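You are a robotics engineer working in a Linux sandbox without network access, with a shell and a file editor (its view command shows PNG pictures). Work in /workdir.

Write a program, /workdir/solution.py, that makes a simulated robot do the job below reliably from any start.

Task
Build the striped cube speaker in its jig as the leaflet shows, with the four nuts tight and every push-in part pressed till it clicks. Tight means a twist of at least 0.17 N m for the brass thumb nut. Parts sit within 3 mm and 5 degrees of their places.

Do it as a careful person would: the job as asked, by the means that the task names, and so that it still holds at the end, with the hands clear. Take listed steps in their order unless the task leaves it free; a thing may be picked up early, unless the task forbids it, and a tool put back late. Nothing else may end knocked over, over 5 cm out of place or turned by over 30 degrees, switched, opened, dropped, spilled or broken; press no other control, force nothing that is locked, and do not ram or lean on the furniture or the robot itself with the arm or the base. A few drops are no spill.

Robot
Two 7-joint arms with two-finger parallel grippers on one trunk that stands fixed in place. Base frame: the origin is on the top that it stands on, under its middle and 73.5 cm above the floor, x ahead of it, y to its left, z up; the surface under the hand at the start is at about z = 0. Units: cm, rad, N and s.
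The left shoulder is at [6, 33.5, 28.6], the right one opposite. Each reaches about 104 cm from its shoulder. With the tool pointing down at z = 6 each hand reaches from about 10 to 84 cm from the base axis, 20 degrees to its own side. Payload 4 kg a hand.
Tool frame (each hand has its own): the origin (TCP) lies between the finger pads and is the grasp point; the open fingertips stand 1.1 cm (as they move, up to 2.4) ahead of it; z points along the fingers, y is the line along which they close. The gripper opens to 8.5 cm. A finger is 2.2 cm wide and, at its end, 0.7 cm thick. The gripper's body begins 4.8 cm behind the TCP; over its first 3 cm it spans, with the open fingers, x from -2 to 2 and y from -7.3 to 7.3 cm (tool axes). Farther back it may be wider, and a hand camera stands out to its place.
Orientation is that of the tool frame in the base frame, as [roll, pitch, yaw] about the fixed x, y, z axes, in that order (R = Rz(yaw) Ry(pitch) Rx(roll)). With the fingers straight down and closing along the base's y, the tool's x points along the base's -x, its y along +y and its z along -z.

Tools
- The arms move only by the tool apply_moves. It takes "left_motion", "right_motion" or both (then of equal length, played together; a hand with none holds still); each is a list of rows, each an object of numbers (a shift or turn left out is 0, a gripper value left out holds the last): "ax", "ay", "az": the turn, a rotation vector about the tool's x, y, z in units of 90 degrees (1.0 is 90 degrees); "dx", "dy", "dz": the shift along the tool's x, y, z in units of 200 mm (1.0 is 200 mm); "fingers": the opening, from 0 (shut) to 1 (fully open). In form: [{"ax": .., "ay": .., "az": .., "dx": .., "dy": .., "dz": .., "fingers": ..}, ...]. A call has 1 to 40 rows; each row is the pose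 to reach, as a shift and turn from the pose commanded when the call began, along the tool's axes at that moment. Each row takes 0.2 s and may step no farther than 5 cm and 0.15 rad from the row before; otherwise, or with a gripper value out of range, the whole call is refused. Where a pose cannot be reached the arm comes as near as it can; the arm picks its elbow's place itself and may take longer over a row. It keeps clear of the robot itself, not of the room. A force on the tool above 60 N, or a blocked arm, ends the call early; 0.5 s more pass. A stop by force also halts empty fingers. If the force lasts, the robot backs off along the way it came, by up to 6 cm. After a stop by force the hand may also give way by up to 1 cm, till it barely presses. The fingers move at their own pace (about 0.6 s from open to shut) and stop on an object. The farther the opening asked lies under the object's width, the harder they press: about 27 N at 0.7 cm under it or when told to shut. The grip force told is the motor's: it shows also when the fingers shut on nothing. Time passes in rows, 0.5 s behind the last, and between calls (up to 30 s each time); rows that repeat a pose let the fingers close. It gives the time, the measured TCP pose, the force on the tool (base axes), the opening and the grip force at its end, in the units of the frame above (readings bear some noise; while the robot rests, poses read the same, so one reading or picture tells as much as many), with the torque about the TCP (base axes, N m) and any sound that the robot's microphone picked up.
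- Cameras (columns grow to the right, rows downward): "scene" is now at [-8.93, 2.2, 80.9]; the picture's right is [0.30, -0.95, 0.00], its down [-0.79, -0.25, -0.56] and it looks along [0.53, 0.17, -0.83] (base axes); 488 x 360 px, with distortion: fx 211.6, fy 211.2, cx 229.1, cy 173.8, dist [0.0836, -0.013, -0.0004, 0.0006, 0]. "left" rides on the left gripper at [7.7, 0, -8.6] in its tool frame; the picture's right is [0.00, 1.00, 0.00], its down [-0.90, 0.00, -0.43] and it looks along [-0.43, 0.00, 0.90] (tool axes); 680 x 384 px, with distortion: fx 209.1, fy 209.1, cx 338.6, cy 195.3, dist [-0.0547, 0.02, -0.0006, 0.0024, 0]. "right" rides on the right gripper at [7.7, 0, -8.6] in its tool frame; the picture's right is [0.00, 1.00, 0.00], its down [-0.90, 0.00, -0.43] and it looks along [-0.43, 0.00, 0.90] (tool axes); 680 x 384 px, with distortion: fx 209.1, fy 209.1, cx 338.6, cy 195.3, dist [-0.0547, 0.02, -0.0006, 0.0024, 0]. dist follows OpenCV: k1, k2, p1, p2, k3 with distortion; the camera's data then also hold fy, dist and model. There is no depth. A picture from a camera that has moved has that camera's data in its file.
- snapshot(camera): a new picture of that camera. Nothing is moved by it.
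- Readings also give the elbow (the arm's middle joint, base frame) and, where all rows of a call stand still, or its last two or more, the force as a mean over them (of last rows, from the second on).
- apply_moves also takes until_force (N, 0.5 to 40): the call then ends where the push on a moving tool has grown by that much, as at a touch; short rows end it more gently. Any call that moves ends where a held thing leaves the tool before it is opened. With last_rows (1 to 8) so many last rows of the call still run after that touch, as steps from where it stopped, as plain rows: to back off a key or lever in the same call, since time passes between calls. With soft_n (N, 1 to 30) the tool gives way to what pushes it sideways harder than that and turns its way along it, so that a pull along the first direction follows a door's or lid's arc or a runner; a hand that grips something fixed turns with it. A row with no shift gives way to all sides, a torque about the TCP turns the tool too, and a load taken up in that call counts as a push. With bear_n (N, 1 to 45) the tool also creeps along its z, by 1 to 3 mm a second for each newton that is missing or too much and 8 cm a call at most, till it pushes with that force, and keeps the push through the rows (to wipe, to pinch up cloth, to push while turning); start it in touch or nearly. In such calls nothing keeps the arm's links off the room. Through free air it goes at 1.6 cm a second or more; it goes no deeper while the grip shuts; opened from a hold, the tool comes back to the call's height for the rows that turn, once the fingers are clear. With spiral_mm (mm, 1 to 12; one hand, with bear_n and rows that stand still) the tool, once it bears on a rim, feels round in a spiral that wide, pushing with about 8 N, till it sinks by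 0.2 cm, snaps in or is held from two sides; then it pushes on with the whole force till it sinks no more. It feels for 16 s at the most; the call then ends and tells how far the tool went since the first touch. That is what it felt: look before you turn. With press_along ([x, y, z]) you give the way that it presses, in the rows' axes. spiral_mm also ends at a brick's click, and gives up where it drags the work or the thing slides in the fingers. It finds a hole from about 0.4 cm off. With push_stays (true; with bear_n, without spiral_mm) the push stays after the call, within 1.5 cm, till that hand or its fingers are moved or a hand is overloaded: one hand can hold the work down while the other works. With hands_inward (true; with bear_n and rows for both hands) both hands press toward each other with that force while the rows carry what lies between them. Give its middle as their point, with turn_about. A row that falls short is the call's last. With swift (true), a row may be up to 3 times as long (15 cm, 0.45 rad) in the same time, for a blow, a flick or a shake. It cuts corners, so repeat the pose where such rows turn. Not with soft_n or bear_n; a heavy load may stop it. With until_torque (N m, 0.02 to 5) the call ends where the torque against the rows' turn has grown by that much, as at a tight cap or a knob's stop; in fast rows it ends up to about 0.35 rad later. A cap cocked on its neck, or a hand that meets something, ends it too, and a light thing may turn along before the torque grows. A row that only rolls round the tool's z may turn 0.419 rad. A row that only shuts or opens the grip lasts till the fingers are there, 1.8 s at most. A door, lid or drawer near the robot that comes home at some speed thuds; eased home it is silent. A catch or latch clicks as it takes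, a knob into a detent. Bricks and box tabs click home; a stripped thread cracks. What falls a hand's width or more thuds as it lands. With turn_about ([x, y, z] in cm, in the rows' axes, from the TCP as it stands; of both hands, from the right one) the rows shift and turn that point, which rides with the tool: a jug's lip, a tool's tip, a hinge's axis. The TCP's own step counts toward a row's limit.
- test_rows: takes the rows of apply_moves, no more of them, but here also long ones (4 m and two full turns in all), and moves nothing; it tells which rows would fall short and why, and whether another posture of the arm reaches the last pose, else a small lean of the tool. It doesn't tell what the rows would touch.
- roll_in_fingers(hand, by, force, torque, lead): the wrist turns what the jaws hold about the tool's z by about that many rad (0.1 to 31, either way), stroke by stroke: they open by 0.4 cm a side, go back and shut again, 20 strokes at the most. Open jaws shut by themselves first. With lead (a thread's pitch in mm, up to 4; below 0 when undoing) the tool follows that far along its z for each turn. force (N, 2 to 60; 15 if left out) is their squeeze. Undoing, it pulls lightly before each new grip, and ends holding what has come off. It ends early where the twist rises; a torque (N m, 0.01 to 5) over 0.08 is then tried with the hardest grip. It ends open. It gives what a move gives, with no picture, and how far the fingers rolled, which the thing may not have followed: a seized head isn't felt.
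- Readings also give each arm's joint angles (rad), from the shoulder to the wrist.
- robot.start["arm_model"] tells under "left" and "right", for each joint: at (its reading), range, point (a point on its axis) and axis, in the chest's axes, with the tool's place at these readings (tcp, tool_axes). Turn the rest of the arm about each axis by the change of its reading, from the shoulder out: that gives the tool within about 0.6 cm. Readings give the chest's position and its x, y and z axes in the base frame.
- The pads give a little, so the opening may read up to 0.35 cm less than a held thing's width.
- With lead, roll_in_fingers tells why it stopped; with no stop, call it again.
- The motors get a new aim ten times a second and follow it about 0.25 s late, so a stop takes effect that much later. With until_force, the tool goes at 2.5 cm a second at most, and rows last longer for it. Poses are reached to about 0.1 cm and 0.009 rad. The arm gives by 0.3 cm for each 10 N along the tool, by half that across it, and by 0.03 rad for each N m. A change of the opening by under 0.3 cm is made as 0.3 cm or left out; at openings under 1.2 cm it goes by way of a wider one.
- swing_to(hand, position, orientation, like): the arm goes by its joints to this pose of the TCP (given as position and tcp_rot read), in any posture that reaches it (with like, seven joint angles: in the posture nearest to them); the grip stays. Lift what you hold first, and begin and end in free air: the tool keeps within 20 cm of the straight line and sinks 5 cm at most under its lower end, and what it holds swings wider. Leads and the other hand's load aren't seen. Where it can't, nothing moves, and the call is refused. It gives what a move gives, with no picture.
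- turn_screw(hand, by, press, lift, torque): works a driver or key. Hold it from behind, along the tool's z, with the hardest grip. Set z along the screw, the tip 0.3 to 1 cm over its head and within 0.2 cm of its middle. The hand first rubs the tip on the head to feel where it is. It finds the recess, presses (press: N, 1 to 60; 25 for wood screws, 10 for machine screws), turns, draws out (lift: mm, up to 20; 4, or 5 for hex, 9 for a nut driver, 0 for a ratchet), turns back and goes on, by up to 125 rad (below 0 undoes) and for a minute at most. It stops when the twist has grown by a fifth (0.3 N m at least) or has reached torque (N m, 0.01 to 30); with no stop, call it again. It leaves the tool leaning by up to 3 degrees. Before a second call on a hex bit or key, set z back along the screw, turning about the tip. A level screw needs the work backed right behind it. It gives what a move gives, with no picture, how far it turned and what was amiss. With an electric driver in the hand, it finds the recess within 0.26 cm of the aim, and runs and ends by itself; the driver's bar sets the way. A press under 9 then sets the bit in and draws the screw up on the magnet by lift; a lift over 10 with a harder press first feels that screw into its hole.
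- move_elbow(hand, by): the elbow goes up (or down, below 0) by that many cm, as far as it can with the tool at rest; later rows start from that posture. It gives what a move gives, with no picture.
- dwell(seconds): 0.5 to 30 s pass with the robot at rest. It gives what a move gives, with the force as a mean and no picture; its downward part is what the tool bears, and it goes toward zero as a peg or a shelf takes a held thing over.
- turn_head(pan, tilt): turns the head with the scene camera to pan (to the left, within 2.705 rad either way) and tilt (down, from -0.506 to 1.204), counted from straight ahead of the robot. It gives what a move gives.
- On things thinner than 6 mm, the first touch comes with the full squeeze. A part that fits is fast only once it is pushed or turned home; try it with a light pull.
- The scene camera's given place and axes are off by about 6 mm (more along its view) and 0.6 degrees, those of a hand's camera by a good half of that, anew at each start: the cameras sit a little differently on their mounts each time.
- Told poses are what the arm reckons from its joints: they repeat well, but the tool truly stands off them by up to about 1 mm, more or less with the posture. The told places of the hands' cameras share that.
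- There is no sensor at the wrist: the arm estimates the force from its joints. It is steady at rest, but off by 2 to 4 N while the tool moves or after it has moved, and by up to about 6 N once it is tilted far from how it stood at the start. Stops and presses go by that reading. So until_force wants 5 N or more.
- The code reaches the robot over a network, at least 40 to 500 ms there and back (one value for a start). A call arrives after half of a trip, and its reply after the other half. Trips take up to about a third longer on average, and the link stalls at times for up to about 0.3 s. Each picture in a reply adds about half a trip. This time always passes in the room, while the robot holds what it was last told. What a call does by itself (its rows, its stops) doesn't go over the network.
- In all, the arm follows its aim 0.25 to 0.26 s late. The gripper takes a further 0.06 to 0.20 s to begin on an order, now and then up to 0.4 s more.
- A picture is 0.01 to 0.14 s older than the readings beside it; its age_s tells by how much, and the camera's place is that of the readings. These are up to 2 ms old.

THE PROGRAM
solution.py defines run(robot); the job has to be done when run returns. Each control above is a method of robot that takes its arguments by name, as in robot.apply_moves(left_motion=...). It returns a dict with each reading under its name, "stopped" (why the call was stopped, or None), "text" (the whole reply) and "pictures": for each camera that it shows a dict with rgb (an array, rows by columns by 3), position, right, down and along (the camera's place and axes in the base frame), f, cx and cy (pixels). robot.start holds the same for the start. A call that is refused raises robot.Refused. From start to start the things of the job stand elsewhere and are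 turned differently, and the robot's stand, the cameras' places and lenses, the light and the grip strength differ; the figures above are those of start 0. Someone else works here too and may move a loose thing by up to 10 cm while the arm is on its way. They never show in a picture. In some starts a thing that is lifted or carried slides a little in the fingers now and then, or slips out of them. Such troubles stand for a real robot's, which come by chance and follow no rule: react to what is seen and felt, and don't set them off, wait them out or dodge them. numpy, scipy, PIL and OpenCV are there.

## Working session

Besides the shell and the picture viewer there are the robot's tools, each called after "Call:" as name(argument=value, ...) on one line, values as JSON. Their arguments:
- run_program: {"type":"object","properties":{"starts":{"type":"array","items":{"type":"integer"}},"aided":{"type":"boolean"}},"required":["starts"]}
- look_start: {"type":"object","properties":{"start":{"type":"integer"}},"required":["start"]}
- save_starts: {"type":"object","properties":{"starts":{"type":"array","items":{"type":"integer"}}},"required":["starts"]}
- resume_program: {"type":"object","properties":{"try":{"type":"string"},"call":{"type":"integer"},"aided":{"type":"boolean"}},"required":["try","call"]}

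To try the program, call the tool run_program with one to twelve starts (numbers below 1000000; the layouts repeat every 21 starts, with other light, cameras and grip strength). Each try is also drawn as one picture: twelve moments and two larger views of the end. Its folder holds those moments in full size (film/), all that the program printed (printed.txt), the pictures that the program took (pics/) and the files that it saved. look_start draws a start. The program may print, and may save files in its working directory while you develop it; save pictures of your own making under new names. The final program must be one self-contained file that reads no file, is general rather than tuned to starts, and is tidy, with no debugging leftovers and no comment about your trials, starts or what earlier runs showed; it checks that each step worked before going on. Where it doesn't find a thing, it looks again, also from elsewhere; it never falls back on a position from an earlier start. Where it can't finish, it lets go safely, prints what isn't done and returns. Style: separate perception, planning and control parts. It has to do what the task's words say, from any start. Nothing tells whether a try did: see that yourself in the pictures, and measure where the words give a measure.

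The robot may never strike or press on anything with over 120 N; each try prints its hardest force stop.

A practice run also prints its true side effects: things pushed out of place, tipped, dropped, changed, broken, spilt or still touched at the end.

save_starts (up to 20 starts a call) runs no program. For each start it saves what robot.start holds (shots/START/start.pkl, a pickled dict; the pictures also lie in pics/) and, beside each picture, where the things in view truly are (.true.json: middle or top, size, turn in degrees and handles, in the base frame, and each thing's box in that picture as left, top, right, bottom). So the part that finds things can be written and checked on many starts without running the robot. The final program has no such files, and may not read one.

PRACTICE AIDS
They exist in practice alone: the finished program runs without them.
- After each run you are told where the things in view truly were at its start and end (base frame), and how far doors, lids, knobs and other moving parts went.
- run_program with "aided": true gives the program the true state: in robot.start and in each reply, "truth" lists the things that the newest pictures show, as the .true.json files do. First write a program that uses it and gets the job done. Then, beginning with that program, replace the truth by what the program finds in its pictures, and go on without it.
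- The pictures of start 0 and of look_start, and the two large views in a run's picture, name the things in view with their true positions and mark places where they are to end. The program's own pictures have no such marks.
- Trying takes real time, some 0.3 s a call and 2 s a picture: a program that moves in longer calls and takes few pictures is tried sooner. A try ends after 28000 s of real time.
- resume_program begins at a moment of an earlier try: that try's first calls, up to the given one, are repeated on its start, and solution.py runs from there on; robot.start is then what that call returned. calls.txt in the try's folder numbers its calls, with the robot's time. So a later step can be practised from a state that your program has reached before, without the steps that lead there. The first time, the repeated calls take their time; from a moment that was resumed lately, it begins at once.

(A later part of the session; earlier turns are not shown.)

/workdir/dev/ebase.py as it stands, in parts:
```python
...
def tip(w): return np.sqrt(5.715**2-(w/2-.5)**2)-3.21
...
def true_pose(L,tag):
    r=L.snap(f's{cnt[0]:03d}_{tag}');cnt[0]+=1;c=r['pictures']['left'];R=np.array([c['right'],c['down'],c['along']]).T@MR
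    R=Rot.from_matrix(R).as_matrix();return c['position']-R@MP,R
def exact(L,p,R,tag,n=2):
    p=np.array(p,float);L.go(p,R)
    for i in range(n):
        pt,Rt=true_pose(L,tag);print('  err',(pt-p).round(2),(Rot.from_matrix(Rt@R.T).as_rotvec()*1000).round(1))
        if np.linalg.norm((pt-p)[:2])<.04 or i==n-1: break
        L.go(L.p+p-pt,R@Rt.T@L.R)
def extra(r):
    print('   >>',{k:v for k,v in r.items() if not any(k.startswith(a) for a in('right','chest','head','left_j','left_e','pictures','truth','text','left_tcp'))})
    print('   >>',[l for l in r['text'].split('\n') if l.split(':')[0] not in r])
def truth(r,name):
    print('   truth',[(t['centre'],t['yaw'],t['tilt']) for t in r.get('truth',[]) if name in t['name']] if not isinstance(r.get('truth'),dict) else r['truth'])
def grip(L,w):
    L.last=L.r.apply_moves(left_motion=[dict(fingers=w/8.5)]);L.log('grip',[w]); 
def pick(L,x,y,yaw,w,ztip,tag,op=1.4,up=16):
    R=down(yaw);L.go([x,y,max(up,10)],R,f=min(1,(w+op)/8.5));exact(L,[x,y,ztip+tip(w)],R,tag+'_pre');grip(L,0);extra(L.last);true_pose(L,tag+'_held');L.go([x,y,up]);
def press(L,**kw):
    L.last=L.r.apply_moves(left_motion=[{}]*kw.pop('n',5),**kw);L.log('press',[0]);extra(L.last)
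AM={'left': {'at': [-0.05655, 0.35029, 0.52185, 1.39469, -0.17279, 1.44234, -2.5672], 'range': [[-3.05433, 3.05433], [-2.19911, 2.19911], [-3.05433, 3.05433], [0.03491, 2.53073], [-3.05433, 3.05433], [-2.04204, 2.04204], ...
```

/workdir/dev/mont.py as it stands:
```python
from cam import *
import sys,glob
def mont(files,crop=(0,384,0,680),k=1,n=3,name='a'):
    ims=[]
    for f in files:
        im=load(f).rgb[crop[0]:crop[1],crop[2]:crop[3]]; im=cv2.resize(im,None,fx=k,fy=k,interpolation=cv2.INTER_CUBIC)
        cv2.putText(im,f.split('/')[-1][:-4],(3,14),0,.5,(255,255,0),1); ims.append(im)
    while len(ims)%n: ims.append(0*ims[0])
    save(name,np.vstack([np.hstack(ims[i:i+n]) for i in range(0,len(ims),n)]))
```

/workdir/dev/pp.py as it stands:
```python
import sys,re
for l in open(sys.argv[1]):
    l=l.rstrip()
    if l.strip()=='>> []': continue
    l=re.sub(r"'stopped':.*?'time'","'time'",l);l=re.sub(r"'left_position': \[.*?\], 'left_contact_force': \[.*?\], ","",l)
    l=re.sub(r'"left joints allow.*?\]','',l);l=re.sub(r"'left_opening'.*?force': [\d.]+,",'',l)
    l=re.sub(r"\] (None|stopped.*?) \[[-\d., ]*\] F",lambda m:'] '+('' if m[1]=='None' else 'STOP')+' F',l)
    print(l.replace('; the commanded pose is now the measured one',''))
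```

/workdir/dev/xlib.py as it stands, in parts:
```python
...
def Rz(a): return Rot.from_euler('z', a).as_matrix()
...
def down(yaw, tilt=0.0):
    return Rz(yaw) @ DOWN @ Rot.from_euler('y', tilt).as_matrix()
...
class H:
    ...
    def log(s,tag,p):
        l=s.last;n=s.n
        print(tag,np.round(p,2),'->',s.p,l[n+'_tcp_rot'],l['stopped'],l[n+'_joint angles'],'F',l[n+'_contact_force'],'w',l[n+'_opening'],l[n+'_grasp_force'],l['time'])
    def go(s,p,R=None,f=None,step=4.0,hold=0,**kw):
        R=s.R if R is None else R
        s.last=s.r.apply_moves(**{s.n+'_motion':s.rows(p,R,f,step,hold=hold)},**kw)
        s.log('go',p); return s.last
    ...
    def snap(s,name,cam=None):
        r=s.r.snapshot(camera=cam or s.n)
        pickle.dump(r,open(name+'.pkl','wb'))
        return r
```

```bash
cd /workdir; python3 dev/pp.py runs/009_start0/printed.txt | cut -c1-210 | grep -v "^  err" | head -130
```

```text
go [67.17 31.1  11.16] -> [67.22 31.19 11.21] [-3.141, -0.002, 1.431]  F [1.1, -0.7, -0.2] w 2.64 0.1 249.0
go [64.26 32.08 19.  ] -> [64.25 32.14 18.97] [3.141, 0.002, 1.423]  F [1.6, -1.1, -0.6] w 2.64 0.0 250.3
go [67.26 31.08 10.  ] -> [67.28 30.99 10.08] [-3.14, 0.002, 1.423]  F [0.4, 0.5, 0.0] w 2.64 0.1 251.6
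go [67.26 31.08  3.  ] -> [67.27 31.07  2.96] [-3.14, 0.002, 1.431]  F [0.0, -0.6, -0.5] w 2.64 0.0 252.7
go [67.28 31.02  3.04] -> [67.23 31.    3.03] [-3.14, 0.002, 1.431]  F [0.0, 0.7, -1.4] w 2.64 0.0 253.9
grip [0] -> [67.22 31.02  3.  ] [3.136, -0.002, 1.431]  F [0.2, -0.5, -0.4] w 1.28 27.1 255.5
go [67.26 31.08  5.  ] -> [67.22 31.07  5.  ] [3.136, -0.002, 1.431]  F [0.3, 0.5, -2.4] w 1.28 26.9 257.1
go [66.26 31.08 19.  ] -> [66.28 31.11 19.01] [3.138, -0.002, 1.431]  F [0.6, 0.1, -1.2] w 1.28 26.9 258.6
go [51.69 11.95 19.  ] -> [51.73 11.98 19.06] [3.14, -0.003, 1.569]  F [0.9, 0.6, -2.7] w 1.28 26.8 260.7
go [51.69 11.95 16.3 ] -> [51.68 11.96 16.18] [-3.14, 0.007, 1.565]  F [0.5, -0.1, 0.4] w 1.28 27.0 261.6
go [51.63 11.91 16.23] -> [51.64 11.91 16.34] [-3.136, -0.002, 1.576]  F [0.4, 0.1, -1.0] w 1.28 26.7 262.8
   truth [([57.0, 12.0, 14.2], -180.0, 1), ([95.5, 9.7, 1.0], 166.0, 0)]
go [51.69 11.95 15.  ] -> [51.74 11.94 14.94] [-3.136, -0.002, 1.574]  F [-0.3, -0.7, 0.4] w 1.28 26.7 264.4
   >> {'time': 264.4, 'left_torque': [0.05, -0.07, -0.16],  }
go [51.69 11.95  6.3 ] -> [51.69 11.91  6.48] [-3.14, -0.001, 1.576]  F [-0.1, -0.9, 2.7] w 1.28 26.3 269.0
   >> {'time': 269.0, 'left_torque': [0.16, -0.06, -0.01],  }
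grip [2.05] -> [51.61 11.91  6.33] [-3.14, -0.001, 1.576]  F [0.3, -0.4, -0.1] w 2.04 0.1 270.9
   >> {'time': 270.9, 'left_mean force': [0.22, -0.51, 0.69], 'left_torque': [-0.04, 0.07, -0.14],  }
go [51.69 11.95 20.  ] -> [51.75 12.02 20.05] [3.142, -0.001, 1.576]  F [0.1, 1.1, -0.8] w 2.04 0.1 272.4
   truth [([57.0, 11.9, 4.5], -180.0, 0), ([95.5, 9.7, 1.0], 166.0, 0)]
ik [-0.04  0.8   0.    1.35 -0.24  0.19  0.27] 0.0
swing [84.7  34.31 18.83] -> [84.74 34.32 18.78] [3.138, -0.796, -0.021]  F [-2.1, -1.7, -1.1] w 2.04 0.0 280.1
go [92.7  34.31  6.83] -> [92.67 34.3   6.87] [-3.138, -0.803, -0.035]  F [-2.0, -2.0, -2.0] w 3.25 0.0 282.0
go [94.7  34.31  2.83] -> [94.73 34.3   2.77] [-3.138, -0.801, -0.037]  F [-2.8, -0.3, -0.4] w 3.25 0.0 283.4
grip [0] -> [94.73 34.31  2.86] [-3.138, -0.805, -0.035]  F [-2.9, 0.0, 0.0] w 1.33 27.2 284.8
go [94.7  34.31  4.33] -> [94.64 34.3   4.3 ] [-3.136, -0.801, -0.038]  F [-1.2, -0.9, -3.8] w 1.33 27.3 286.2
   truth [([95.3, 28.9, 2.4], 179.0, 0), ([57.0, 11.9, 2.6], -180.0, 0)]
go [76.21 33.69  4.33] -> [76.19 33.62  4.32] [3.14, -0.805, 0.004]  F [0.4, -0.4, -3.3] w 1.33 27.1 289.3
   truth [([77.1, 28.3, 2.4], -179.0, 0), ([57.0, 11.9, 2.6], -180.0, 0)]
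go [76.21 33.69  2.63] -> [76.3  33.67  2.85] [3.14, -0.804, 0.005] STOP F [-1.5, -1.3, 0.8] w 1.33 26.8 291.5
grip [2.82] -> [76.29 33.67  2.84] [3.14, -0.804, 0.005]  F [-2.1, -1.1, 0.3] w 2.84 0.1 292.8
go [73.29 33.67 10.84] -> [73.23 33.65 10.88] [3.14, -0.804, 0.005]  F [-1.4, -0.9, -1.8] w 2.84 0.0 294.2
   truth [([77.1, 28.3, 1.0], -179.0, 0), ([57.0, 11.9, 2.6], -180.0, 0)]
ik [ 0.06  0.9   0.    0.82  0.    1.42 -1.63] 0.0
swing [70 29 19] -> [70.02 29.03 19.01] [-3.14, -0.001, 1.57]  F [1.0, -0.8, 0.3] w 2.84 0.0 300.8
go [68.73 29.5  19.  ] -> [68.72 29.48 18.94] [-3.142, 0.0, 1.57]  F [2.0, -0.9, -0.7] w 2.84 0.0 301.7
go [71.73 28.5  10.  ] -> [71.75 28.48  9.95] [-3.138, -0.001, 1.57]  F [-0.6, -1.5, 0.4] w 2.84 0.1 303.2
go [71.73 28.5   3.  ] -> [71.75 28.51  3.19] [3.138, 0.0, 1.571]  F [0.2, 0.1, 0.2] w 2.84 0.0 304.3
grip [0] -> [71.74 28.49  3.09] [3.138, 0.0, 1.571]  F [0.2, 0.7, -0.5] w 1.33 26.4 305.9
go [71.73 28.5   5.  ] -> [71.72 28.53  5.02] [3.14, 0.0, 1.571]  F [0.9, -0.2, -3.0] w 1.33 26.8 307.3
go [70.73 28.5  19.  ] -> [70.66 28.53 19.  ] [3.14, 0.0, 1.571]  F [0.2, -0.6, -1.1] w 1.33 26.8 308.9
go [51.69 11.95 19.  ] -> [51.69 11.92 19.02] [3.134, 0.0, 1.572]  F [1.4, 0.1, -1.2] w 1.33 27.5 311.0
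go [51.69 11.95 16.3 ] -> [51.68 11.9  16.19] [-3.137, 0.005, 1.573]  F [-0.2, -0.4, 0.0] w 1.33 26.9 311.9
   truth [([57.0, 11.7, 14.0], -179.0, 1), ([57.0, 11.9, 2.6], -180.0, 0)]
go [51.69 11.95 15.  ] -> [51.72 12.02 15.8 ] [-3.136, 0.002, 1.573] STOP F [-0.8, 1.6, 1.5] w 1.33 26.5 313.6
   >> {'time': 313.6, 'left_torque': [0.08, 0.04, 0.03],  , 'stopped in row 3 (left hand)': "the force on the tool changed by as much as was asked; the commanded pose now lies on the row's line, as far along as
go [51.69 11.95  8.2 ] -> [51.72 12.03 15.78] [-3.136, 0.002, 1.573] STOP F [-1.1, 1.9, 0.7] w 1.33 26.6 315.1
   >> {'time': 315.1, 'left_torque': [0.06, 0.05, 0.05],  , 'stopped in row 2 (left hand)': "the force on the tool changed by as much as was asked; the commanded pose now lies on the row's line, as far along as
grip [2.05] -> [51.75 11.94 15.76] [-3.136, 0.002, 1.573]  F [-0.6, 0.6, -0.3] w 2.04 0.0 316.7
   >> {'time': 316.7, 'left_mean force': [-0.8, 1.18, -0.04], 'left_torque': [-0.03, -0.16, 0.11],  }
go [51.69 11.95 20.  ] -> [51.64 11.95 20.01] [-3.138, 0.002, 1.573]  F [0.7, 0.0, -0.7] w 2.04 0.1 317.9
   truth [([56.9, 12.0, 6.4], 180.0, 0), ([57.0, 11.9, 2.6], -180.0, 0)]
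ik [ 0.21  0.86  0.    1.32 -0.34  0.06  0.36] 0.01
swing [85.85 15.02 18.71] -> [85.84 15.04 18.68] [3.136, -0.904, -0.237]  F [-2.2, -1.6, -1.3] w 2.04 0.1 325.7
go [93.85 15.02  6.71] -> [93.83 15.11  6.71] [-3.133, -0.899, -0.246]  F [-2.2, -0.6, -2.1] w 3.25 0.2 327.7
go [95.85 15.02  2.71] -> [95.85 14.98  2.75] [-3.135, -0.899, -0.246]  F [-2.5, -1.0, -1.4] w 3.25 0.0 329.1
grip [0] -> [95.84 14.97  2.74] [-3.135, -0.899, -0.244]  F [-2.2, -0.7, -1.3] w 1.36 26.6 330.7
go [95.85 15.02  4.21] -> [95.83 15.03  4.16] [-3.133, -0.899, -0.248]  F [-2.1, -0.4, -3.9] w 1.33 27.1 332.2
   truth [([57.0, 11.9, 4.5], -180.0, 0), ([95.4, 9.7, 2.4], 165.0, 0)]
go [76.04 29.19  4.21] -> [76.02 29.1   4.37] [3.14, -0.899, 0.005]  F [-1.7, -1.3, -4.0] w 1.33 26.7 336.0
   truth [([57.0, 11.9, 4.5], -180.0, 0), ([76.8, 23.8, 2.6], 179.0, 0)]
go [76.04 29.19  2.51] -> [76.09 29.21  2.74] [3.138, -0.897, 0.005] STOP F [-1.4, -2.4, 0.2] w 1.33 26.7 338.2
grip [2.82] -> [76.   29.17  2.74] [3.138, -0.897, 0.005]  F [-1.3, -2.3, -0.5] w 2.84 0.1 339.3
go [73.   29.17 10.74] -> [72.99 29.16 10.7 ] [3.138, -0.897, 0.005]  F [-1.5, -2.1, -2.5] w 2.84 0.0 340.8
   truth [([57.0, 11.9, 4.5], -180.0, 0), ([76.9, 23.9, 1.0], 179.0, 0)]
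ik [ 0.14  0.92  0.    0.78  0.    1.44 -1.71] 0.0
swing [70 24 19] -> [69.97 24.01 18.97] [3.14, -0.001, 1.569]  F [1.2, -0.1, -2.4] w 2.84 0.0 347.7
go [68.73 25.   19.  ] -> [68.71 24.98 19.04] [3.138, 0.0, 1.568]  F [0.9, -1.1, -0.2] w 2.84 0.1 348.6
go [71.73 24.   10.  ] -> [71.82 23.95  9.98] [3.14, -0.002, 1.569]  F [0.0, 0.1, -0.6] w 2.57 0.0 349.9
go [71.73 24.    3.  ] -> [71.62 24.06  3.05] [-3.138, 0.002, 1.578]  F [0.4, -0.2, 0.2] w 2.57 0.1 351.1
go [71.76 23.96  3.03] -> [71.72 23.9   2.98] [3.138, 0.0, 1.569]  F [-0.2, -0.3, 0.2] w 2.57 0.1 352.2
grip [0] -> [71.71 23.91  2.99] [3.14, 0.0, 1.569]  F [-0.3, -1.0, 0.3] w 1.33 26.1 353.9
go [71.73 24.    5.  ] -> [71.71 24.    5.01] [3.14, 0.0, 1.569]  F [0.1, -0.5, -1.5] w 1.33 26.3 355.4
go [70.73 24.   19.  ] -> [70.72 24.08 18.96] [3.142, -0.002, 1.569]  F [0.3, 0.7, -1.6] w 1.33 26.9 356.9
go [51.69 11.95 19.  ] -> [51.75 11.99 19.07] [3.136, -0.002, 1.569]  F [0.9, -0.9, -2.2] w 1.33 26.9 358.9
go [51.69 11.95 16.3 ] -> [51.63 11.91 16.22] [-3.135, 0.002, 1.569]  F [0.1, -0.8, 0.1] w 1.33 26.4 359.9
   truth [([57.0, 11.9, 4.5], -180.0, 0), ([57.0, 11.9, 14.1], 180.0, 1)]
go [51.69 11.95 15.  ] -> [51.71 11.93 15.06] [-3.135, 0.004, 1.569]  F [-0.6, 0.1, 0.7] w 1.33 27.0 361.5
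   >> {'time': 361.5, 'left_torque': [0.06, -0.05, -0.1],  }
go [51.69 11.95 10.1 ] -> [51.7  11.94 10.31] [-3.14, 0.002, 1.569]  F [0.3, -0.9, 4.1] w 1.28 26.6 364.5
   >> {'time': 364.5, 'left_torque': [0.1, 0.0, 0.07],  }
grip [2.05] -> [51.69 11.95 10.31] [-3.138, 0.0, 1.569]  F [0.5, -0.4, 1.1] w 2.04 0.1 366.4
   >> {'time': 366.4, 'left_mean force': [0.44, -0.77, 1.17], 'left_torque': [0.0, -0.01, 0.05],  }
go [51.69 11.95 20.  ] -> [51.68 11.96 19.77] [-3.14, 0.004, 1.568]  F [-0.7, -1.1, -1.7] w 2.04 0.1 367.7
   truth [([57.0, 11.9, 4.5], -180.0, 0), ([57.0, 12.0, 8.3], 180.0, 0)]
go [30.61 13.79 19.  ] -> [30.6  13.84 19.06] [3.138, 0.002, 1.394]  F [1.7, -1.8, -0.2] w 2.04 0.1 369.9
go [33.61 12.79 10.  ] -> [33.6  12.75  9.9 ] [-3.138, 0.002, 1.396]  F [-1.1, -0.4, 0.2] w 5.12 0.1 371.1
go [33.61 12.79  2.72] -> [33.62 12.77  2.78] [3.138, -0.002, 1.386]  F [-1.2, 0.5, -0.1] w 5.12 0.1 372.3
grip [0] -> [33.59 12.78  2.78] [3.138, -0.003, 1.386]  F [-1.2, 0.9, -0.1] w 3.88 26.8 374.4
go [33.61 12.79  4.72] -> [33.64 12.75  4.74] [3.14, -0.002, 1.388]  F [-0.4, 0.2, -3.4] w 3.88 26.3 375.8
go [32.61 12.79 19.  ] -> [32.53 12.87 18.98] [3.14, -0.003, 1.386]  F [-0.5, 0.4, -1.4] w 3.88 26.8 377.4
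go [52.92 11.95 19.  ] -> [53.09 12.06 19.  ] [3.141, 0.003, 1.574]  F [-0.6, 0.2, -2.2] w 3.88 26.7 379.3
go [52.92 11.95 16.02] -> [52.84 11.9  16.08] [3.138, 0.003, 1.572]  F [-0.6, 0.6, -1.9] w 3.88 26.8 380.2
go [52.91 11.87 16.05] -> [52.84 11.86 15.97] [-3.14, -0.005, 1.572]  F [-0.6, 0.4, -1.9] w 3.88 26.7 381.4
go [52.86 11.93 16.03] -> [52.95 11.95 15.98] [-3.14, 0.004, 1.567]  F [-0.3, -0.3, -1.7] w 3.88 26.0 382.6
   truth [([57.0, 11.9, 14.0], -180.0, 1)]
go [52.92 11.95 14.72] -> [52.9  11.95 14.75] [-3.14, 0.004, 1.567]  F [0.1, -0.2, -0.6] w 3.88 26.9 384.2
   >> {'time': 384.2, 'left_torque': [-0.01, 0.03, -0.01],  }
go [52.92 11.95 11.72] -> [52.94 11.92 11.97] [3.14, 0.0, 1.567]  F [0.5, 0.3, 4.1] w 3.88 26.8 386.4
   >> {'time': 386.4, 'left_torque': [0.07, 0.14, -0.02],  }
grip [4.51] -> [52.94 11.93 11.95] [3.14, 0.0, 1.567]  F [1.2, -0.1, 0.9] w 4.52 0.1 388.2
   >> {'time': 388.2, 'left_mean force': [1.16, -0.04, 1.25], 'left_torque': [-0.02, 0.18, -0.01],  }
go [52.92 11.95 20.  ] -> [52.94 11.96 19.82] [-3.14, 0.005, 1.567]  F [0.5, -1.2, -1.4] w 4.52 0.1 389.6
   truth [([57.0, 11.9, 10.0], -180.0, 0)]
go [61.01 30.56 19.  ] -> [61.   30.57 19.01] [-3.14, 0.004, 1.567]  F [-0.6, -1.5, 0.1] w 7.24 0.1 391.8
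go [61.01 30.56  4.77] -> [61.02 30.69  4.8 ] [3.141, -0.01, 1.578]  F [-0.2, 0.2, 0.0] w 7.24 0.0 393.3
go [61.01 30.53  4.8 ] -> [61.01 30.49  4.8 ] [-3.136, 0.002, 1.567]  F [0.3, 0.6, -0.3] w 7.24 0.1 394.5
grip [0] -> [61.04 30.51  4.82] [-3.136, 0.002, 1.569]  F [0.6, 0.4, -0.1] w 5.59 26.9 396.4
   >> {'time': 396.4, 'left_mean force': [0.49, 0.41, -0.17], 'left_torque': [-0.19, 0.14, -0.12],  }
go [61.01 30.56 19.  ] -> [60.87 30.56 18.99] [-3.14, 0.002, 1.567]  F [1.9, -0.1, -3.7] w 5.59 26.9 398.2
go [56.96 11.95 19.  ] -> [56.99 11.91 18.94] [-3.14, 0.002, 1.567]  F [0.4, 0.6, -2.1] w 5.59 27.2 400.1
go [56.96 11.95 15.97] -> [56.97 11.98 16.07] [-3.141, 0.001, 1.569]  F [-0.2, -0.4, -1.9] w 5.59 27.0 400.9
   truth [([57.0, 12.0, 13.1], 176.0, 0)]
go [56.96 11.95 12.57] -> [56.96 11.94 12.81] [-3.14, 0.001, 1.569] STOP F [-0.2, -0.4, 1.0] w 5.59 26.9 403.6
   >> {'time': 403.6, 'left_torque': [-0.02, 0.01, -0.07],  , 'stopped in row 7 (left hand)': "the force on the tool changed by as much as was asked; the commanded pose now lies on the row's line, as far along 
   truth [([57.0, 12.0, 9.8], 176.0, 0)]
```

```bash
cd /workdir/dev; ls ../runs/009_start0/*.pkl | xargs -n1 basename | tr '\n' ' '; python3 -c "
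from mont import *
import glob
f=sorted(glob.glob('../runs/009_start0/s*.pkl'))
f=[x for x in f if any(k in x for k in ('f3_far','f3_near','f3_held','f4_far','f4_held','b_down','drv_held','drv_down'))]
mont(f,n=2)
"
```

```text
b_after.pkl r2_after.pkl r3_after.pkl r4_after.pkl s000_r2_pre.pkl s001_r2_pre.pkl s002_r2_held.pkl s003_r2_hover.pkl s004_r2_hover.pkl s005_r2_on.pkl s006_r2_down.pkl s007_f3_far.pkl s008_f3_near.pkl s009_f3_pre.pkl s010_f3_held.pkl s011_r3_pre.pkl s012_r3_held.pkl s013_r3_hover.pkl s014_r3_on.pkl s015_r3_down.pkl s016_f4_far.pkl s017_f4_near.pkl s018_f4_pre.pkl s019_f4_held.pkl s020_r4_pre.pkl s021_r4_pre.pkl s022_r4_held.pkl s023_r4_hover.pkl s024_r4_on.pkl s025_r4_down.pkl s026_b_pre.pkl s027_b_held.pkl s028_b_hover.pkl s029_b_hover.pkl s030_b_hover.pkl s031_b_on.pkl s032_b_down.pkl s033_drv_pre.pkl s034_drv_pre.pkl s035_drv_held.pkl s036_drv_hover.pkl s037_drv_down.pkl t.pkl 
```

View /workdir/dev/v/a.png

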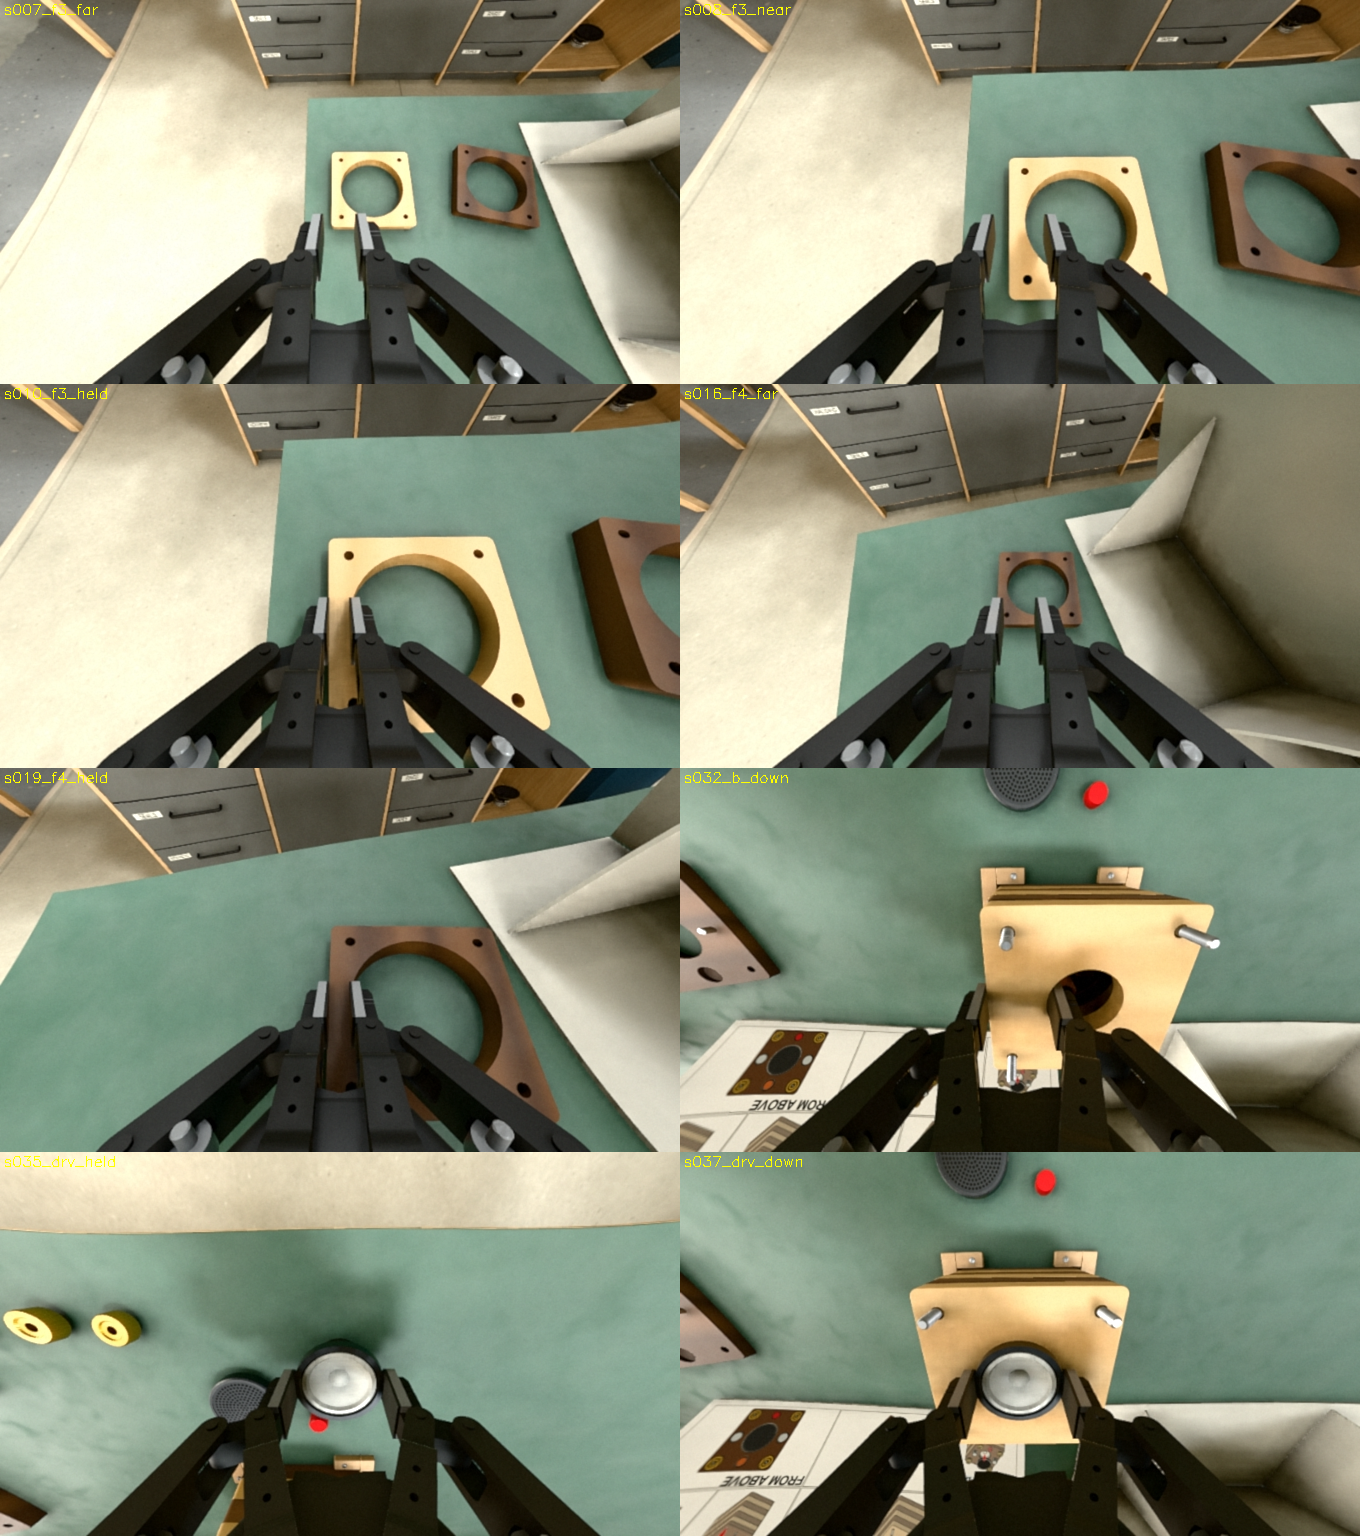

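```bash
cd /workdir; tail -4 runs/009_start0/calls.txt; cat > dev/e8.py <<'EOF'
J=np.array([56.96,11.95])
def run(robot):
    robot.start.setdefault('arm_model',AM)
    L=H(robot,'left')
    for F in (10,20,28): press(L,bear_n=F,n=6)
    grip(L,6.4);L.go(L.p+[0,0,7]);truth(L.snap('drv_after'),'cone')
    a=np.radians(9.4);depth=.9;w=3.6;off=np.array([0,-4.2,0]);g=np.array([17.58,13.51,0])+Rz(a)@off
    L.go([40,10,19],down(-pi));L.go([g[0]+3,g[1],19],down(-pi+a)); L.go([g[0],g[1],10],f=(w+1.4)/8.5)
    zt=1.2-depth+tip(w)
    exact(L,[g[0],g[1],zt],down(-pi+a),'f_pre');grip(L,0);true_pose(L,'f_held');L.go([g[0],g[1],zt+2],step=1);L.go([g[0]+2,g[1],19])
    t=np.r_[J,0]+off
    L.go([t[0],t[1],19],down(-pi));exact(L,[t[0],t[1],13.3+zt],down(-pi),'f_hover',3);truth(L.last,'front')
    L.go([t[0],t[1],12.0+zt],until_force=7,step=.5);extra(L.last);true_pose(L,'f_on')
    L.go([t[0],t[1],10.6+zt],until_force=7,step=.5);extra(L.last);true_pose(L,'f_down');truth(L.snap('t'),'front')
    grip(L,w+.9);extra(L.last);L.go([t[0],t[1],20]);truth(L.snap('f_after'),'front')
    L.go([45.4,33.5,19],down(-pi))
    pick(L,45.42,33.53,-pi,2.4,.35,'n1',up=19)
    zt=.35+tip(2.4); t=J+[-4.6,4.6]
    L.go([t[0],t[1],19]);exact(L,[t[0],t[1],13.3+zt],down(-pi),'n1_hover',3);truth(L.last,'nut')
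    L.go([t[0],t[1],12.0+zt],until_force=6,step=.3);extra(L.last);true_pose(L,'n1_on');truth(L.snap('t'),'nut')
    for i in range(3):
        L.last=robot.roll_in_fingers(hand='left',by=20.,force=15.,torque=.25,lead=1.0);L.log('roll',[0]);extra(L.last);print(L.last['text']);truth(L.snap(f'n1_roll{i}'),'nut')
EOF
cat dev/xlib.py dev/ebase.py dev/e8.py > solution.py
```

```text
284 401.1 s snapshot
285 403.6 s apply_moves
286 403.8 s snapshot
287 404.1 s snapshot
```

Call:
resume_program(try="009_start0", call=285, aided=true)

```text
start 0: the program ran to its end; ended at 502 s after 53 calls; force stops 0; side effects: none; picture: runs/010_start0/film.png
truly, at the start (base frame, cm): felt damper middle [26.2, 24.1, 2.0], turned -178.0 degrees; birch ring middle [95.4, 29.0, 1.0], turned 178.0 degrees; walnut ring middle [72.5, 30.3, 1.0], turned 172.0 degrees; birch ring middle [77.6, 8.9, 1.0], turned 178.0 degrees; walnut ring middle [95.5, 9.7, 1.0], turned 166.0 degrees; birch driver board middle [37.6, 12.0, 0.8], turned 170.0 degrees; white cone driver middle [61.0, 30.5, 1.8], turned 176.0 degrees; walnut front plate middle [17.6, 13.5, 1.0], turned -171.0 degrees; battery pack middle [45.1, 23.8, 1.1], turned -175.0 degrees; amplifier module middle [38.3, 24.5, 1.1], turned 168.0 degrees; port tube middle [31.0, 23.0, 2.4], turned 175.0 degrees; brass thumb nut middle [45.4, 33.5, 0.7], turned 152.0 degrees; brass thumb nut middle [40.3, 33.7, 0.7], turned -179.0 degrees; brass thumb nut middle [34.0, 33.1, 0.7], turned -164.0 degrees; brass thumb nut middle [30.6, 28.3, 0.7], turned -175.0 degrees; copper dome tweeter middle [20.0, 35.3, 0.9], turned -158.0 degrees
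truly, at the end (base frame, cm): felt damper middle [57.8, 14.2, 4.0], turned -103.0 degrees; birch ring middle [69.0, 33.4, 1.0], turned 172.0 degrees; walnut ring middle [57.8, 11.9, 4.8], turned -180.0 degrees; birch ring middle [57.9, 11.9, 2.9], turned -180.0 degrees; walnut ring middle [57.7, 11.9, 6.7], turned 180.0 degrees; birch driver board middle [18.3, 9.5, 2.0], turned 129.0 degrees; white cone driver middle [60.6, 31.8, 1.8], turned 175.0 degrees; walnut front plate middle [17.0, 15.0, 1.0], turned -170.0 degrees; battery pack middle [60.5, 11.9, 2.7], turned -180.0 degrees; amplifier module middle [55.3, 11.9, 2.3], turned -180.0 degrees; port tube middle [57.8, 9.3, 3.8], turned -96.0 degrees; brass thumb nut middle [50.2, 16.9, 1.4], turned -146.0 degrees; brass thumb nut middle [40.3, 33.7, 0.7], turned -179.0 degrees; brass thumb nut middle [34.0, 33.1, 0.7], turned -164.0 degrees; brass thumb nut middle [30.6, 28.3, 0.7], turned -175.0 degrees; copper dome tweeter middle [20.0, 35.3, 0.9], turned -158.0 degrees
sp_force: 22.2
left_joint angles: [0.047, 0.63, -0.468, 1.571, 0.321, 1.016, 0.098]
left_elbow: [30.6, 32.4, 62.71]
right_position: [34.96, -35.0, 42.0]
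right_tcp_rot: [-3.141, 0.0, -1.571]
right_contact_force: [-0.3, 1.0, -0.4]
right_mean force: [-0.31, 0.87, -0.43]
right_torque: [-0.19, -0.06, -0.03]
right_opening: 8.52
right_grasp_force: 0.1
right_joint angles: [-0.044, -0.056, 0.028, 1.55, 0.0, 1.648, -1.499]
right_elbow: [3.7, -33.39, 70.61]
chest position: [0.01, -0.0, 28.59]
chest axes: [[1.0, 0.0, 0.0], [0.0, 1.0, 0.0], [0.0, 0.0, 1.0]]
head pan, tilt: [0.302, 0.981]
fingers rolled: 0.0
strokes: 0
stopped: the jaws are shut, and hold nothing
   truth [([57.8, 11.9, 4.8], -180.0, 4), ([57.7, 11.9, 6.7], 180.0, 4), ([17.0, 15.0, 1.0], -170.0, 0), ([50.2, 16.9, 1.4], -146.0, 180), ([40.3, 33.7, 0.7], -179.0, 0), ([34.0, 33.1, 0.7], -164.0, 0), ([30.6, 28.3, 0.7], -175.0, 0)]
roll [0] -> [52.33 16.61 15.45] [-3.14, -0.002, -0.707] the jaws are shut, and hold nothing [0.047, 0.63, -0.468, 1.571, 0.321, 1.016, 0.098] F [0.7, -1.9, 0.4] w 0.0 21.1 501.5
   >> {'stopped': 'the jaws are shut, and hold nothing', 'time': 501.5, 'left_position': [52.33, 16.61, 15.45], 'left_contact_force': [0.7, -1.9, 0.4], 'left_mean force': [0.46, -2.05, 0.5], 'left_torque': [0.21, 0.15, 0.04], 'left_opening': 0.0, 'left_grasp_force': 21.1, 'fingers rolled': 0.0, 'strokes': 0}
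   >> []
time: 501.5
left_position: [52.33, 16.61, 15.45]
left_tcp_rot: [-3.14, -0.002, -0.707]
left_contact_force: [0.7, -1.9, 0.4]
left_mean force: [0.46, -2.05, 0.5]
left_torque: [0.21, 0.15, 0.04]
left_opening: 0.0
left_grasp_force: 21.1
left_joint angles: [0.047, 0.63, -0.468, 1.571, 0.321, 1.016, 0.098]
left_elbow: [30.6, 32.4, 62.71]
right_position: [34.96, -35.0, 42.0]
right_tcp_rot: [-3.141, 0.0, -1.571]
right_contact_force: [-0.2, 0.8, -0.4]
right_mean force: [-0.3, 0.88, -0.43]
right_torque: [-0.17, -0.04, -0.02]
right_opening: 8.52
right_grasp_force: 0.1
right_joint angles: [-0.044, -0.056, 0.028, 1.55, 0.0, 1.648, -1.499]
right_elbow: [3.7, -33.39, 70.61]
chest position: [0.01, -0.0, 28.59]
chest axes: [[1.0, 0.0, 0.0], [0.0, 1.0, 0.0], [0.0, 0.0, 1.0]]
head pan, tilt: [0.302, 0.981]
fingers rolled: 0.0
strokes: 0
stopped: the jaws are shut, and hold nothing
   truth [([57.8, 11.9, 4.8], -180.0, 4), ([57.7, 11.9, 6.7], 180.0, 4), ([17.0, 15.0, 1.0], -170.0, 0), ([50.2, 16.9, 1.4], -146.0, 180), ([40.3, 33.7, 0.7], -179.0, 0), ([34.0, 33.1, 0.7], -164.0, 0), ([30.6, 28.3, 0.7], -175.0, 0)]
```

```bash
cd /workdir; python3 dev/pp.py runs/010_start0/printed.txt | cut -c1-250 | head -50; head -100 runs/010_start0/calls.txt | tail -30; sed -n 270,292p runs/010_start0/calls.txt
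```

```text
press [0] -> [57.07 11.9   7.25] [3.141, 0.0, 1.569]  F [0.1, -0.6, 7.3] w 0.0 16.6 412.3
   >> {'time': 412.3, 'left_mean force': [-0.01, -0.9, 5.48], 'left_torque': [0.09, 0.12, -0.01],  }
press [0] -> [57.19 11.76  6.97] [3.133, 0.004, 1.569]  F [-5.3, 0.8, 20.1] w 0.0 16.8 414.2
   >> {'time': 414.2, 'left_mean force': [-3.75, 0.48, 16.91], 'left_torque': [-0.02, -0.2, -0.08],  }
press [0] -> [57.24 11.73  6.94] [3.124, 0.007, 1.571]  F [-6.7, 1.6, 27.2] w 0.0 17.3 416.1
   >> {'time': 416.1, 'left_mean force': [-7.28, 1.36, 26.71], 'left_torque': [-0.14, -0.32, 0.03],  }
grip [6.4] -> [57.16 11.84  7.43] [3.131, 0.005, 1.569]  F [-1.6, 1.6, 8.5] w 1.8 0.1 422.5
go [57.16 11.84 14.43] -> [57.06 11.96 12.24] [3.141, 0.0, 1.572]  F [0.1, 0.1, -3.5] w 1.8 0.0 424.1
   truth [([60.6, 31.8, 1.8], 175.0, 0)]
go [40 10 19] -> [40.02  9.93 19.05] [-3.14, 0.005, 0.0]  F [1.2, 0.3, -3.1] w 2.4 0.2 427.8
go [21.27  9.37 19.  ] -> [21.26  9.39 18.98] [3.14, -0.004, 0.166]  F [1.5, -0.2, -2.3] w 2.4 0.0 429.6
go [18.27  9.37 10.  ] -> [18.28  9.29 10.02] [3.142, 0.002, 0.166]  F [0.0, -0.9, -1.0] w 2.4 0.1 430.8
go [18.27  9.37  2.66] -> [18.43  9.13  3.52] [3.129, 0.003, 0.166]  F [0.1, -2.1, 22.7] w 2.57 0.0 431.9
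  err [ 0.19 -0.22  0.86] [-14.1  -0.8   2.2]
go [18.24  9.35  2.66] -> [18.24  9.22  3.02] [3.133, -0.005, 0.16]  F [0.5, -1.5, 22.4] w 3.76 0.1 433.3
  err [-0.24  0.48 -0.4 ] [10.9 -4.6 -3.3]
grip [0] -> [18.01  9.68  2.26] [-3.126, -0.007, 0.159]  F [-0.3, 1.0, 13.3] w 5.32 0.2 439.3
go [18.27  9.37  4.66] -> [18.38  9.32  4.27] [-3.128, -0.003, 0.166]  F [-0.2, 0.7, -1.0] w 0.0 20.2 441.4
go [20.27  9.37 19.  ] -> [20.18  9.38 18.96] [-3.131, -0.005, 0.166]  F [-0.3, -0.1, -0.7] w 0.0 20.5 442.9
go [56.96  7.75 19.  ] -> [56.99  7.56 18.99] [-3.138, 0.0, -0.005]  F [-0.8, -0.7, -0.3] w 0.0 20.3 445.9
go [56.96  7.75 15.96] -> [56.91  7.77 16.02] [3.138, 0.0, 0.003]  F [0.6, -0.5, -0.3] w 0.0 20.5 446.8
  err [-0.03  0.01 -0.06] [-0.4  0.6 -0.2]
   truth [([17.0, 15.0, 1.0], -170.0, 0)]
go [56.96  7.75 14.66] -> [57.02  7.71 14.54] [3.141, 0.002, 0.0]  F [-0.5, -0.5, 0.8] w 0.0 21.2 448.4
   >> {'time': 448.4, 'left_torque': [-0.02, -0.02, -0.04],  }
go [56.96  7.75 13.26] -> [56.9   7.76 13.32] [3.141, 0.002, 0.0]  F [1.0, -2.1, 1.0] w 0.0 21.1 450.0
   >> {'time': 450.0, 'left_torque': [0.24, 0.16, -0.1],  }
   truth [([17.0, 15.0, 1.0], -170.0, 0)]
grip [4.5] -> [56.91  7.75 13.27] [3.141, 0.002, 0.0]  F [0.9, -1.8, 0.4] w 4.56 0.0 451.9
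   >> {'time': 451.9, 'left_mean force': [1.0, -1.72, 0.46], 'left_torque': [0.16, 0.09, -0.01],  }
go [56.96  7.75 20.  ] -> [56.98  7.75 19.97] [3.141, 0.002, 0.0]  F [-0.2, 0.1, -1.5] w 4.56 0.0 453.8
   truth [([17.0, 15.0, 1.0], -170.0, 0)]
go [45.4 33.5 19. ] -> [45.39 33.46 18.97] [3.141, 0.002, 0.0]  F [0.9, -1.7, -0.5] w 4.56 0.0 457.1
go [45.42 33.53 19.  ] -> [45.5  33.51 19.07] [3.141, 0.002, 0.0]  F [0.4, -1.3, -1.1] w 3.84 0.0 458.6
go [45.42 33.53  2.81] -> [45.46 33.7   2.88] [-3.14, -0.002, 0.0]  F [0.7, -1.8, -0.4] w 3.84 0.1 461.0
  err [0.04 0.12 0.02] [ 0.7 -3.7  0.1]
go [45.42 33.58  2.86] -> [45.44 33.51  2.8 ] [-3.14, -0.002, 0.0]  F [0.2, -0.8, -0.1] w 3.84 0.2 462.2
  err [ 0.06  0.04 -0.01] [ 1.2 -3.5 -0.1]
grip [0] -> [45.44 33.52  2.79] [-3.14, -0.002, 0.0]  F [0.3, -0.8, -0.1] w 2.4 27.4 463.6
   >> {'time': 463.6, 'left_mean force': [0.29, -0.8, -0.03], 'left_torque': [0.07, 0.19, -0.02],  }
go [45.42 33.53 19.  ] -> [45.38 33.51 19.01] [-3.14, -0.002, 0.0]  F [0.4, -0.5, -1.7] w 2.4 26.8 465.8
go [52.36 16.55 19.  ] -> [52.42 16.57 18.95] [-3.138, 0.0, 0.0]  F [0.4, -0.1, -2.1] w 2.4 26.5 467.5
go [52.36 16.55 16.11] -> [52.3  16.63 16.09] [3.138, 0.0, 0.002]  F [0.5, -0.6, -0.4] w 2.4 26.9 468.5
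  err [-0.02  0.07  0.  ] [-6.2 -2.1  1.1]
go [52.32 16.56 16.09] -> [52.39 16.48 16.13] [-3.14, 0.001, 0.002]  F [0.3, -0.3, -0.3] w 2.4 26.6 469.9
  err [ 0.04 -0.04  0.02] [2.  0.1 1.5]
go [52.35 16.52 16.11] -> [52.37 16.48 16.13] [-3.14, 0.001, 0.002]  F [0.4, -0.5, -0.5] w 2.4 26.5 471.3
  err [ 0.04 -0.04  0.03] [2.  0.1 1.4]
   truth [([57.8, 11.9, 4.8], -180.0, 4), ([57.7, 11.9, 6.7], 180.0, 4), ([17.0, 15.0, 1.0], -170.0, 0), ([52.3, 16.5, 14.1], 152.0, 0), ([40.3, 33.7, 0.7], -179.0, 0), ([34.0, 33.1, 0.7], -164.0, 0), ([30.6, 28.3, 0.7], -175.0, 0)]
go [52.36 16.55 14.81] -> [52.3  16.55 15.72] [-3.138, 0.001, 0.002] STOP F [-0.3, -0.6, 1.1] w 2.4 27.2 473.1
71 124.4 s apply_moves
72 127.8 s apply_moves
73 129.1 s apply_moves
74 129.3 s snapshot
75 130.3 s apply_moves
76 130.6 s snapshot
77 140.4 s apply_moves
78 140.6 s snapshot
79 141.8 s apply_moves
80 143.2 s apply_moves
81 151.9 s swing_to
82 153.9 s apply_moves
83 156.2 s apply_moves
84 158.5 s apply_moves
85 160.8 s apply_moves
86 163.1 s apply_moves
87 164.6 s apply_moves
88 164.7 s snapshot
89 166.2 s apply_moves
90 167.5 s apply_moves
91 168.8 s apply_moves
92 169.0 s snapshot
93 170.0 s apply_moves
94 170.2 s snapshot
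95 171.4 s apply_moves
96 171.6 s snapshot
97 172.8 s apply_moves
98 174.3 s apply_moves
99 176.6 s apply_moves
100 177.6 s apply_moves
270 392.3 s snapshot
271 393.5 s apply_moves
272 394.8 s apply_moves
273 395.0 s snapshot
274 397.8 s apply_moves
275 399.3 s apply_moves
276 399.5 s snapshot
277 400.5 s apply_moves
278 400.7 s snapshot
279 402.5 s apply_moves
280 402.7 s snapshot
281 404.0 s apply_moves
282 406.4 s apply_moves
283 408.1 s apply_moves
284 408.3 s snapshot
285 410.4 s apply_moves
286 412.3 s apply_moves
287 414.2 s apply_moves
288 416.1 s apply_moves
289 422.5 s apply_moves
290 424.1 s apply_moves
291 424.3 s snapshot
292 427.8 s apply_moves
```

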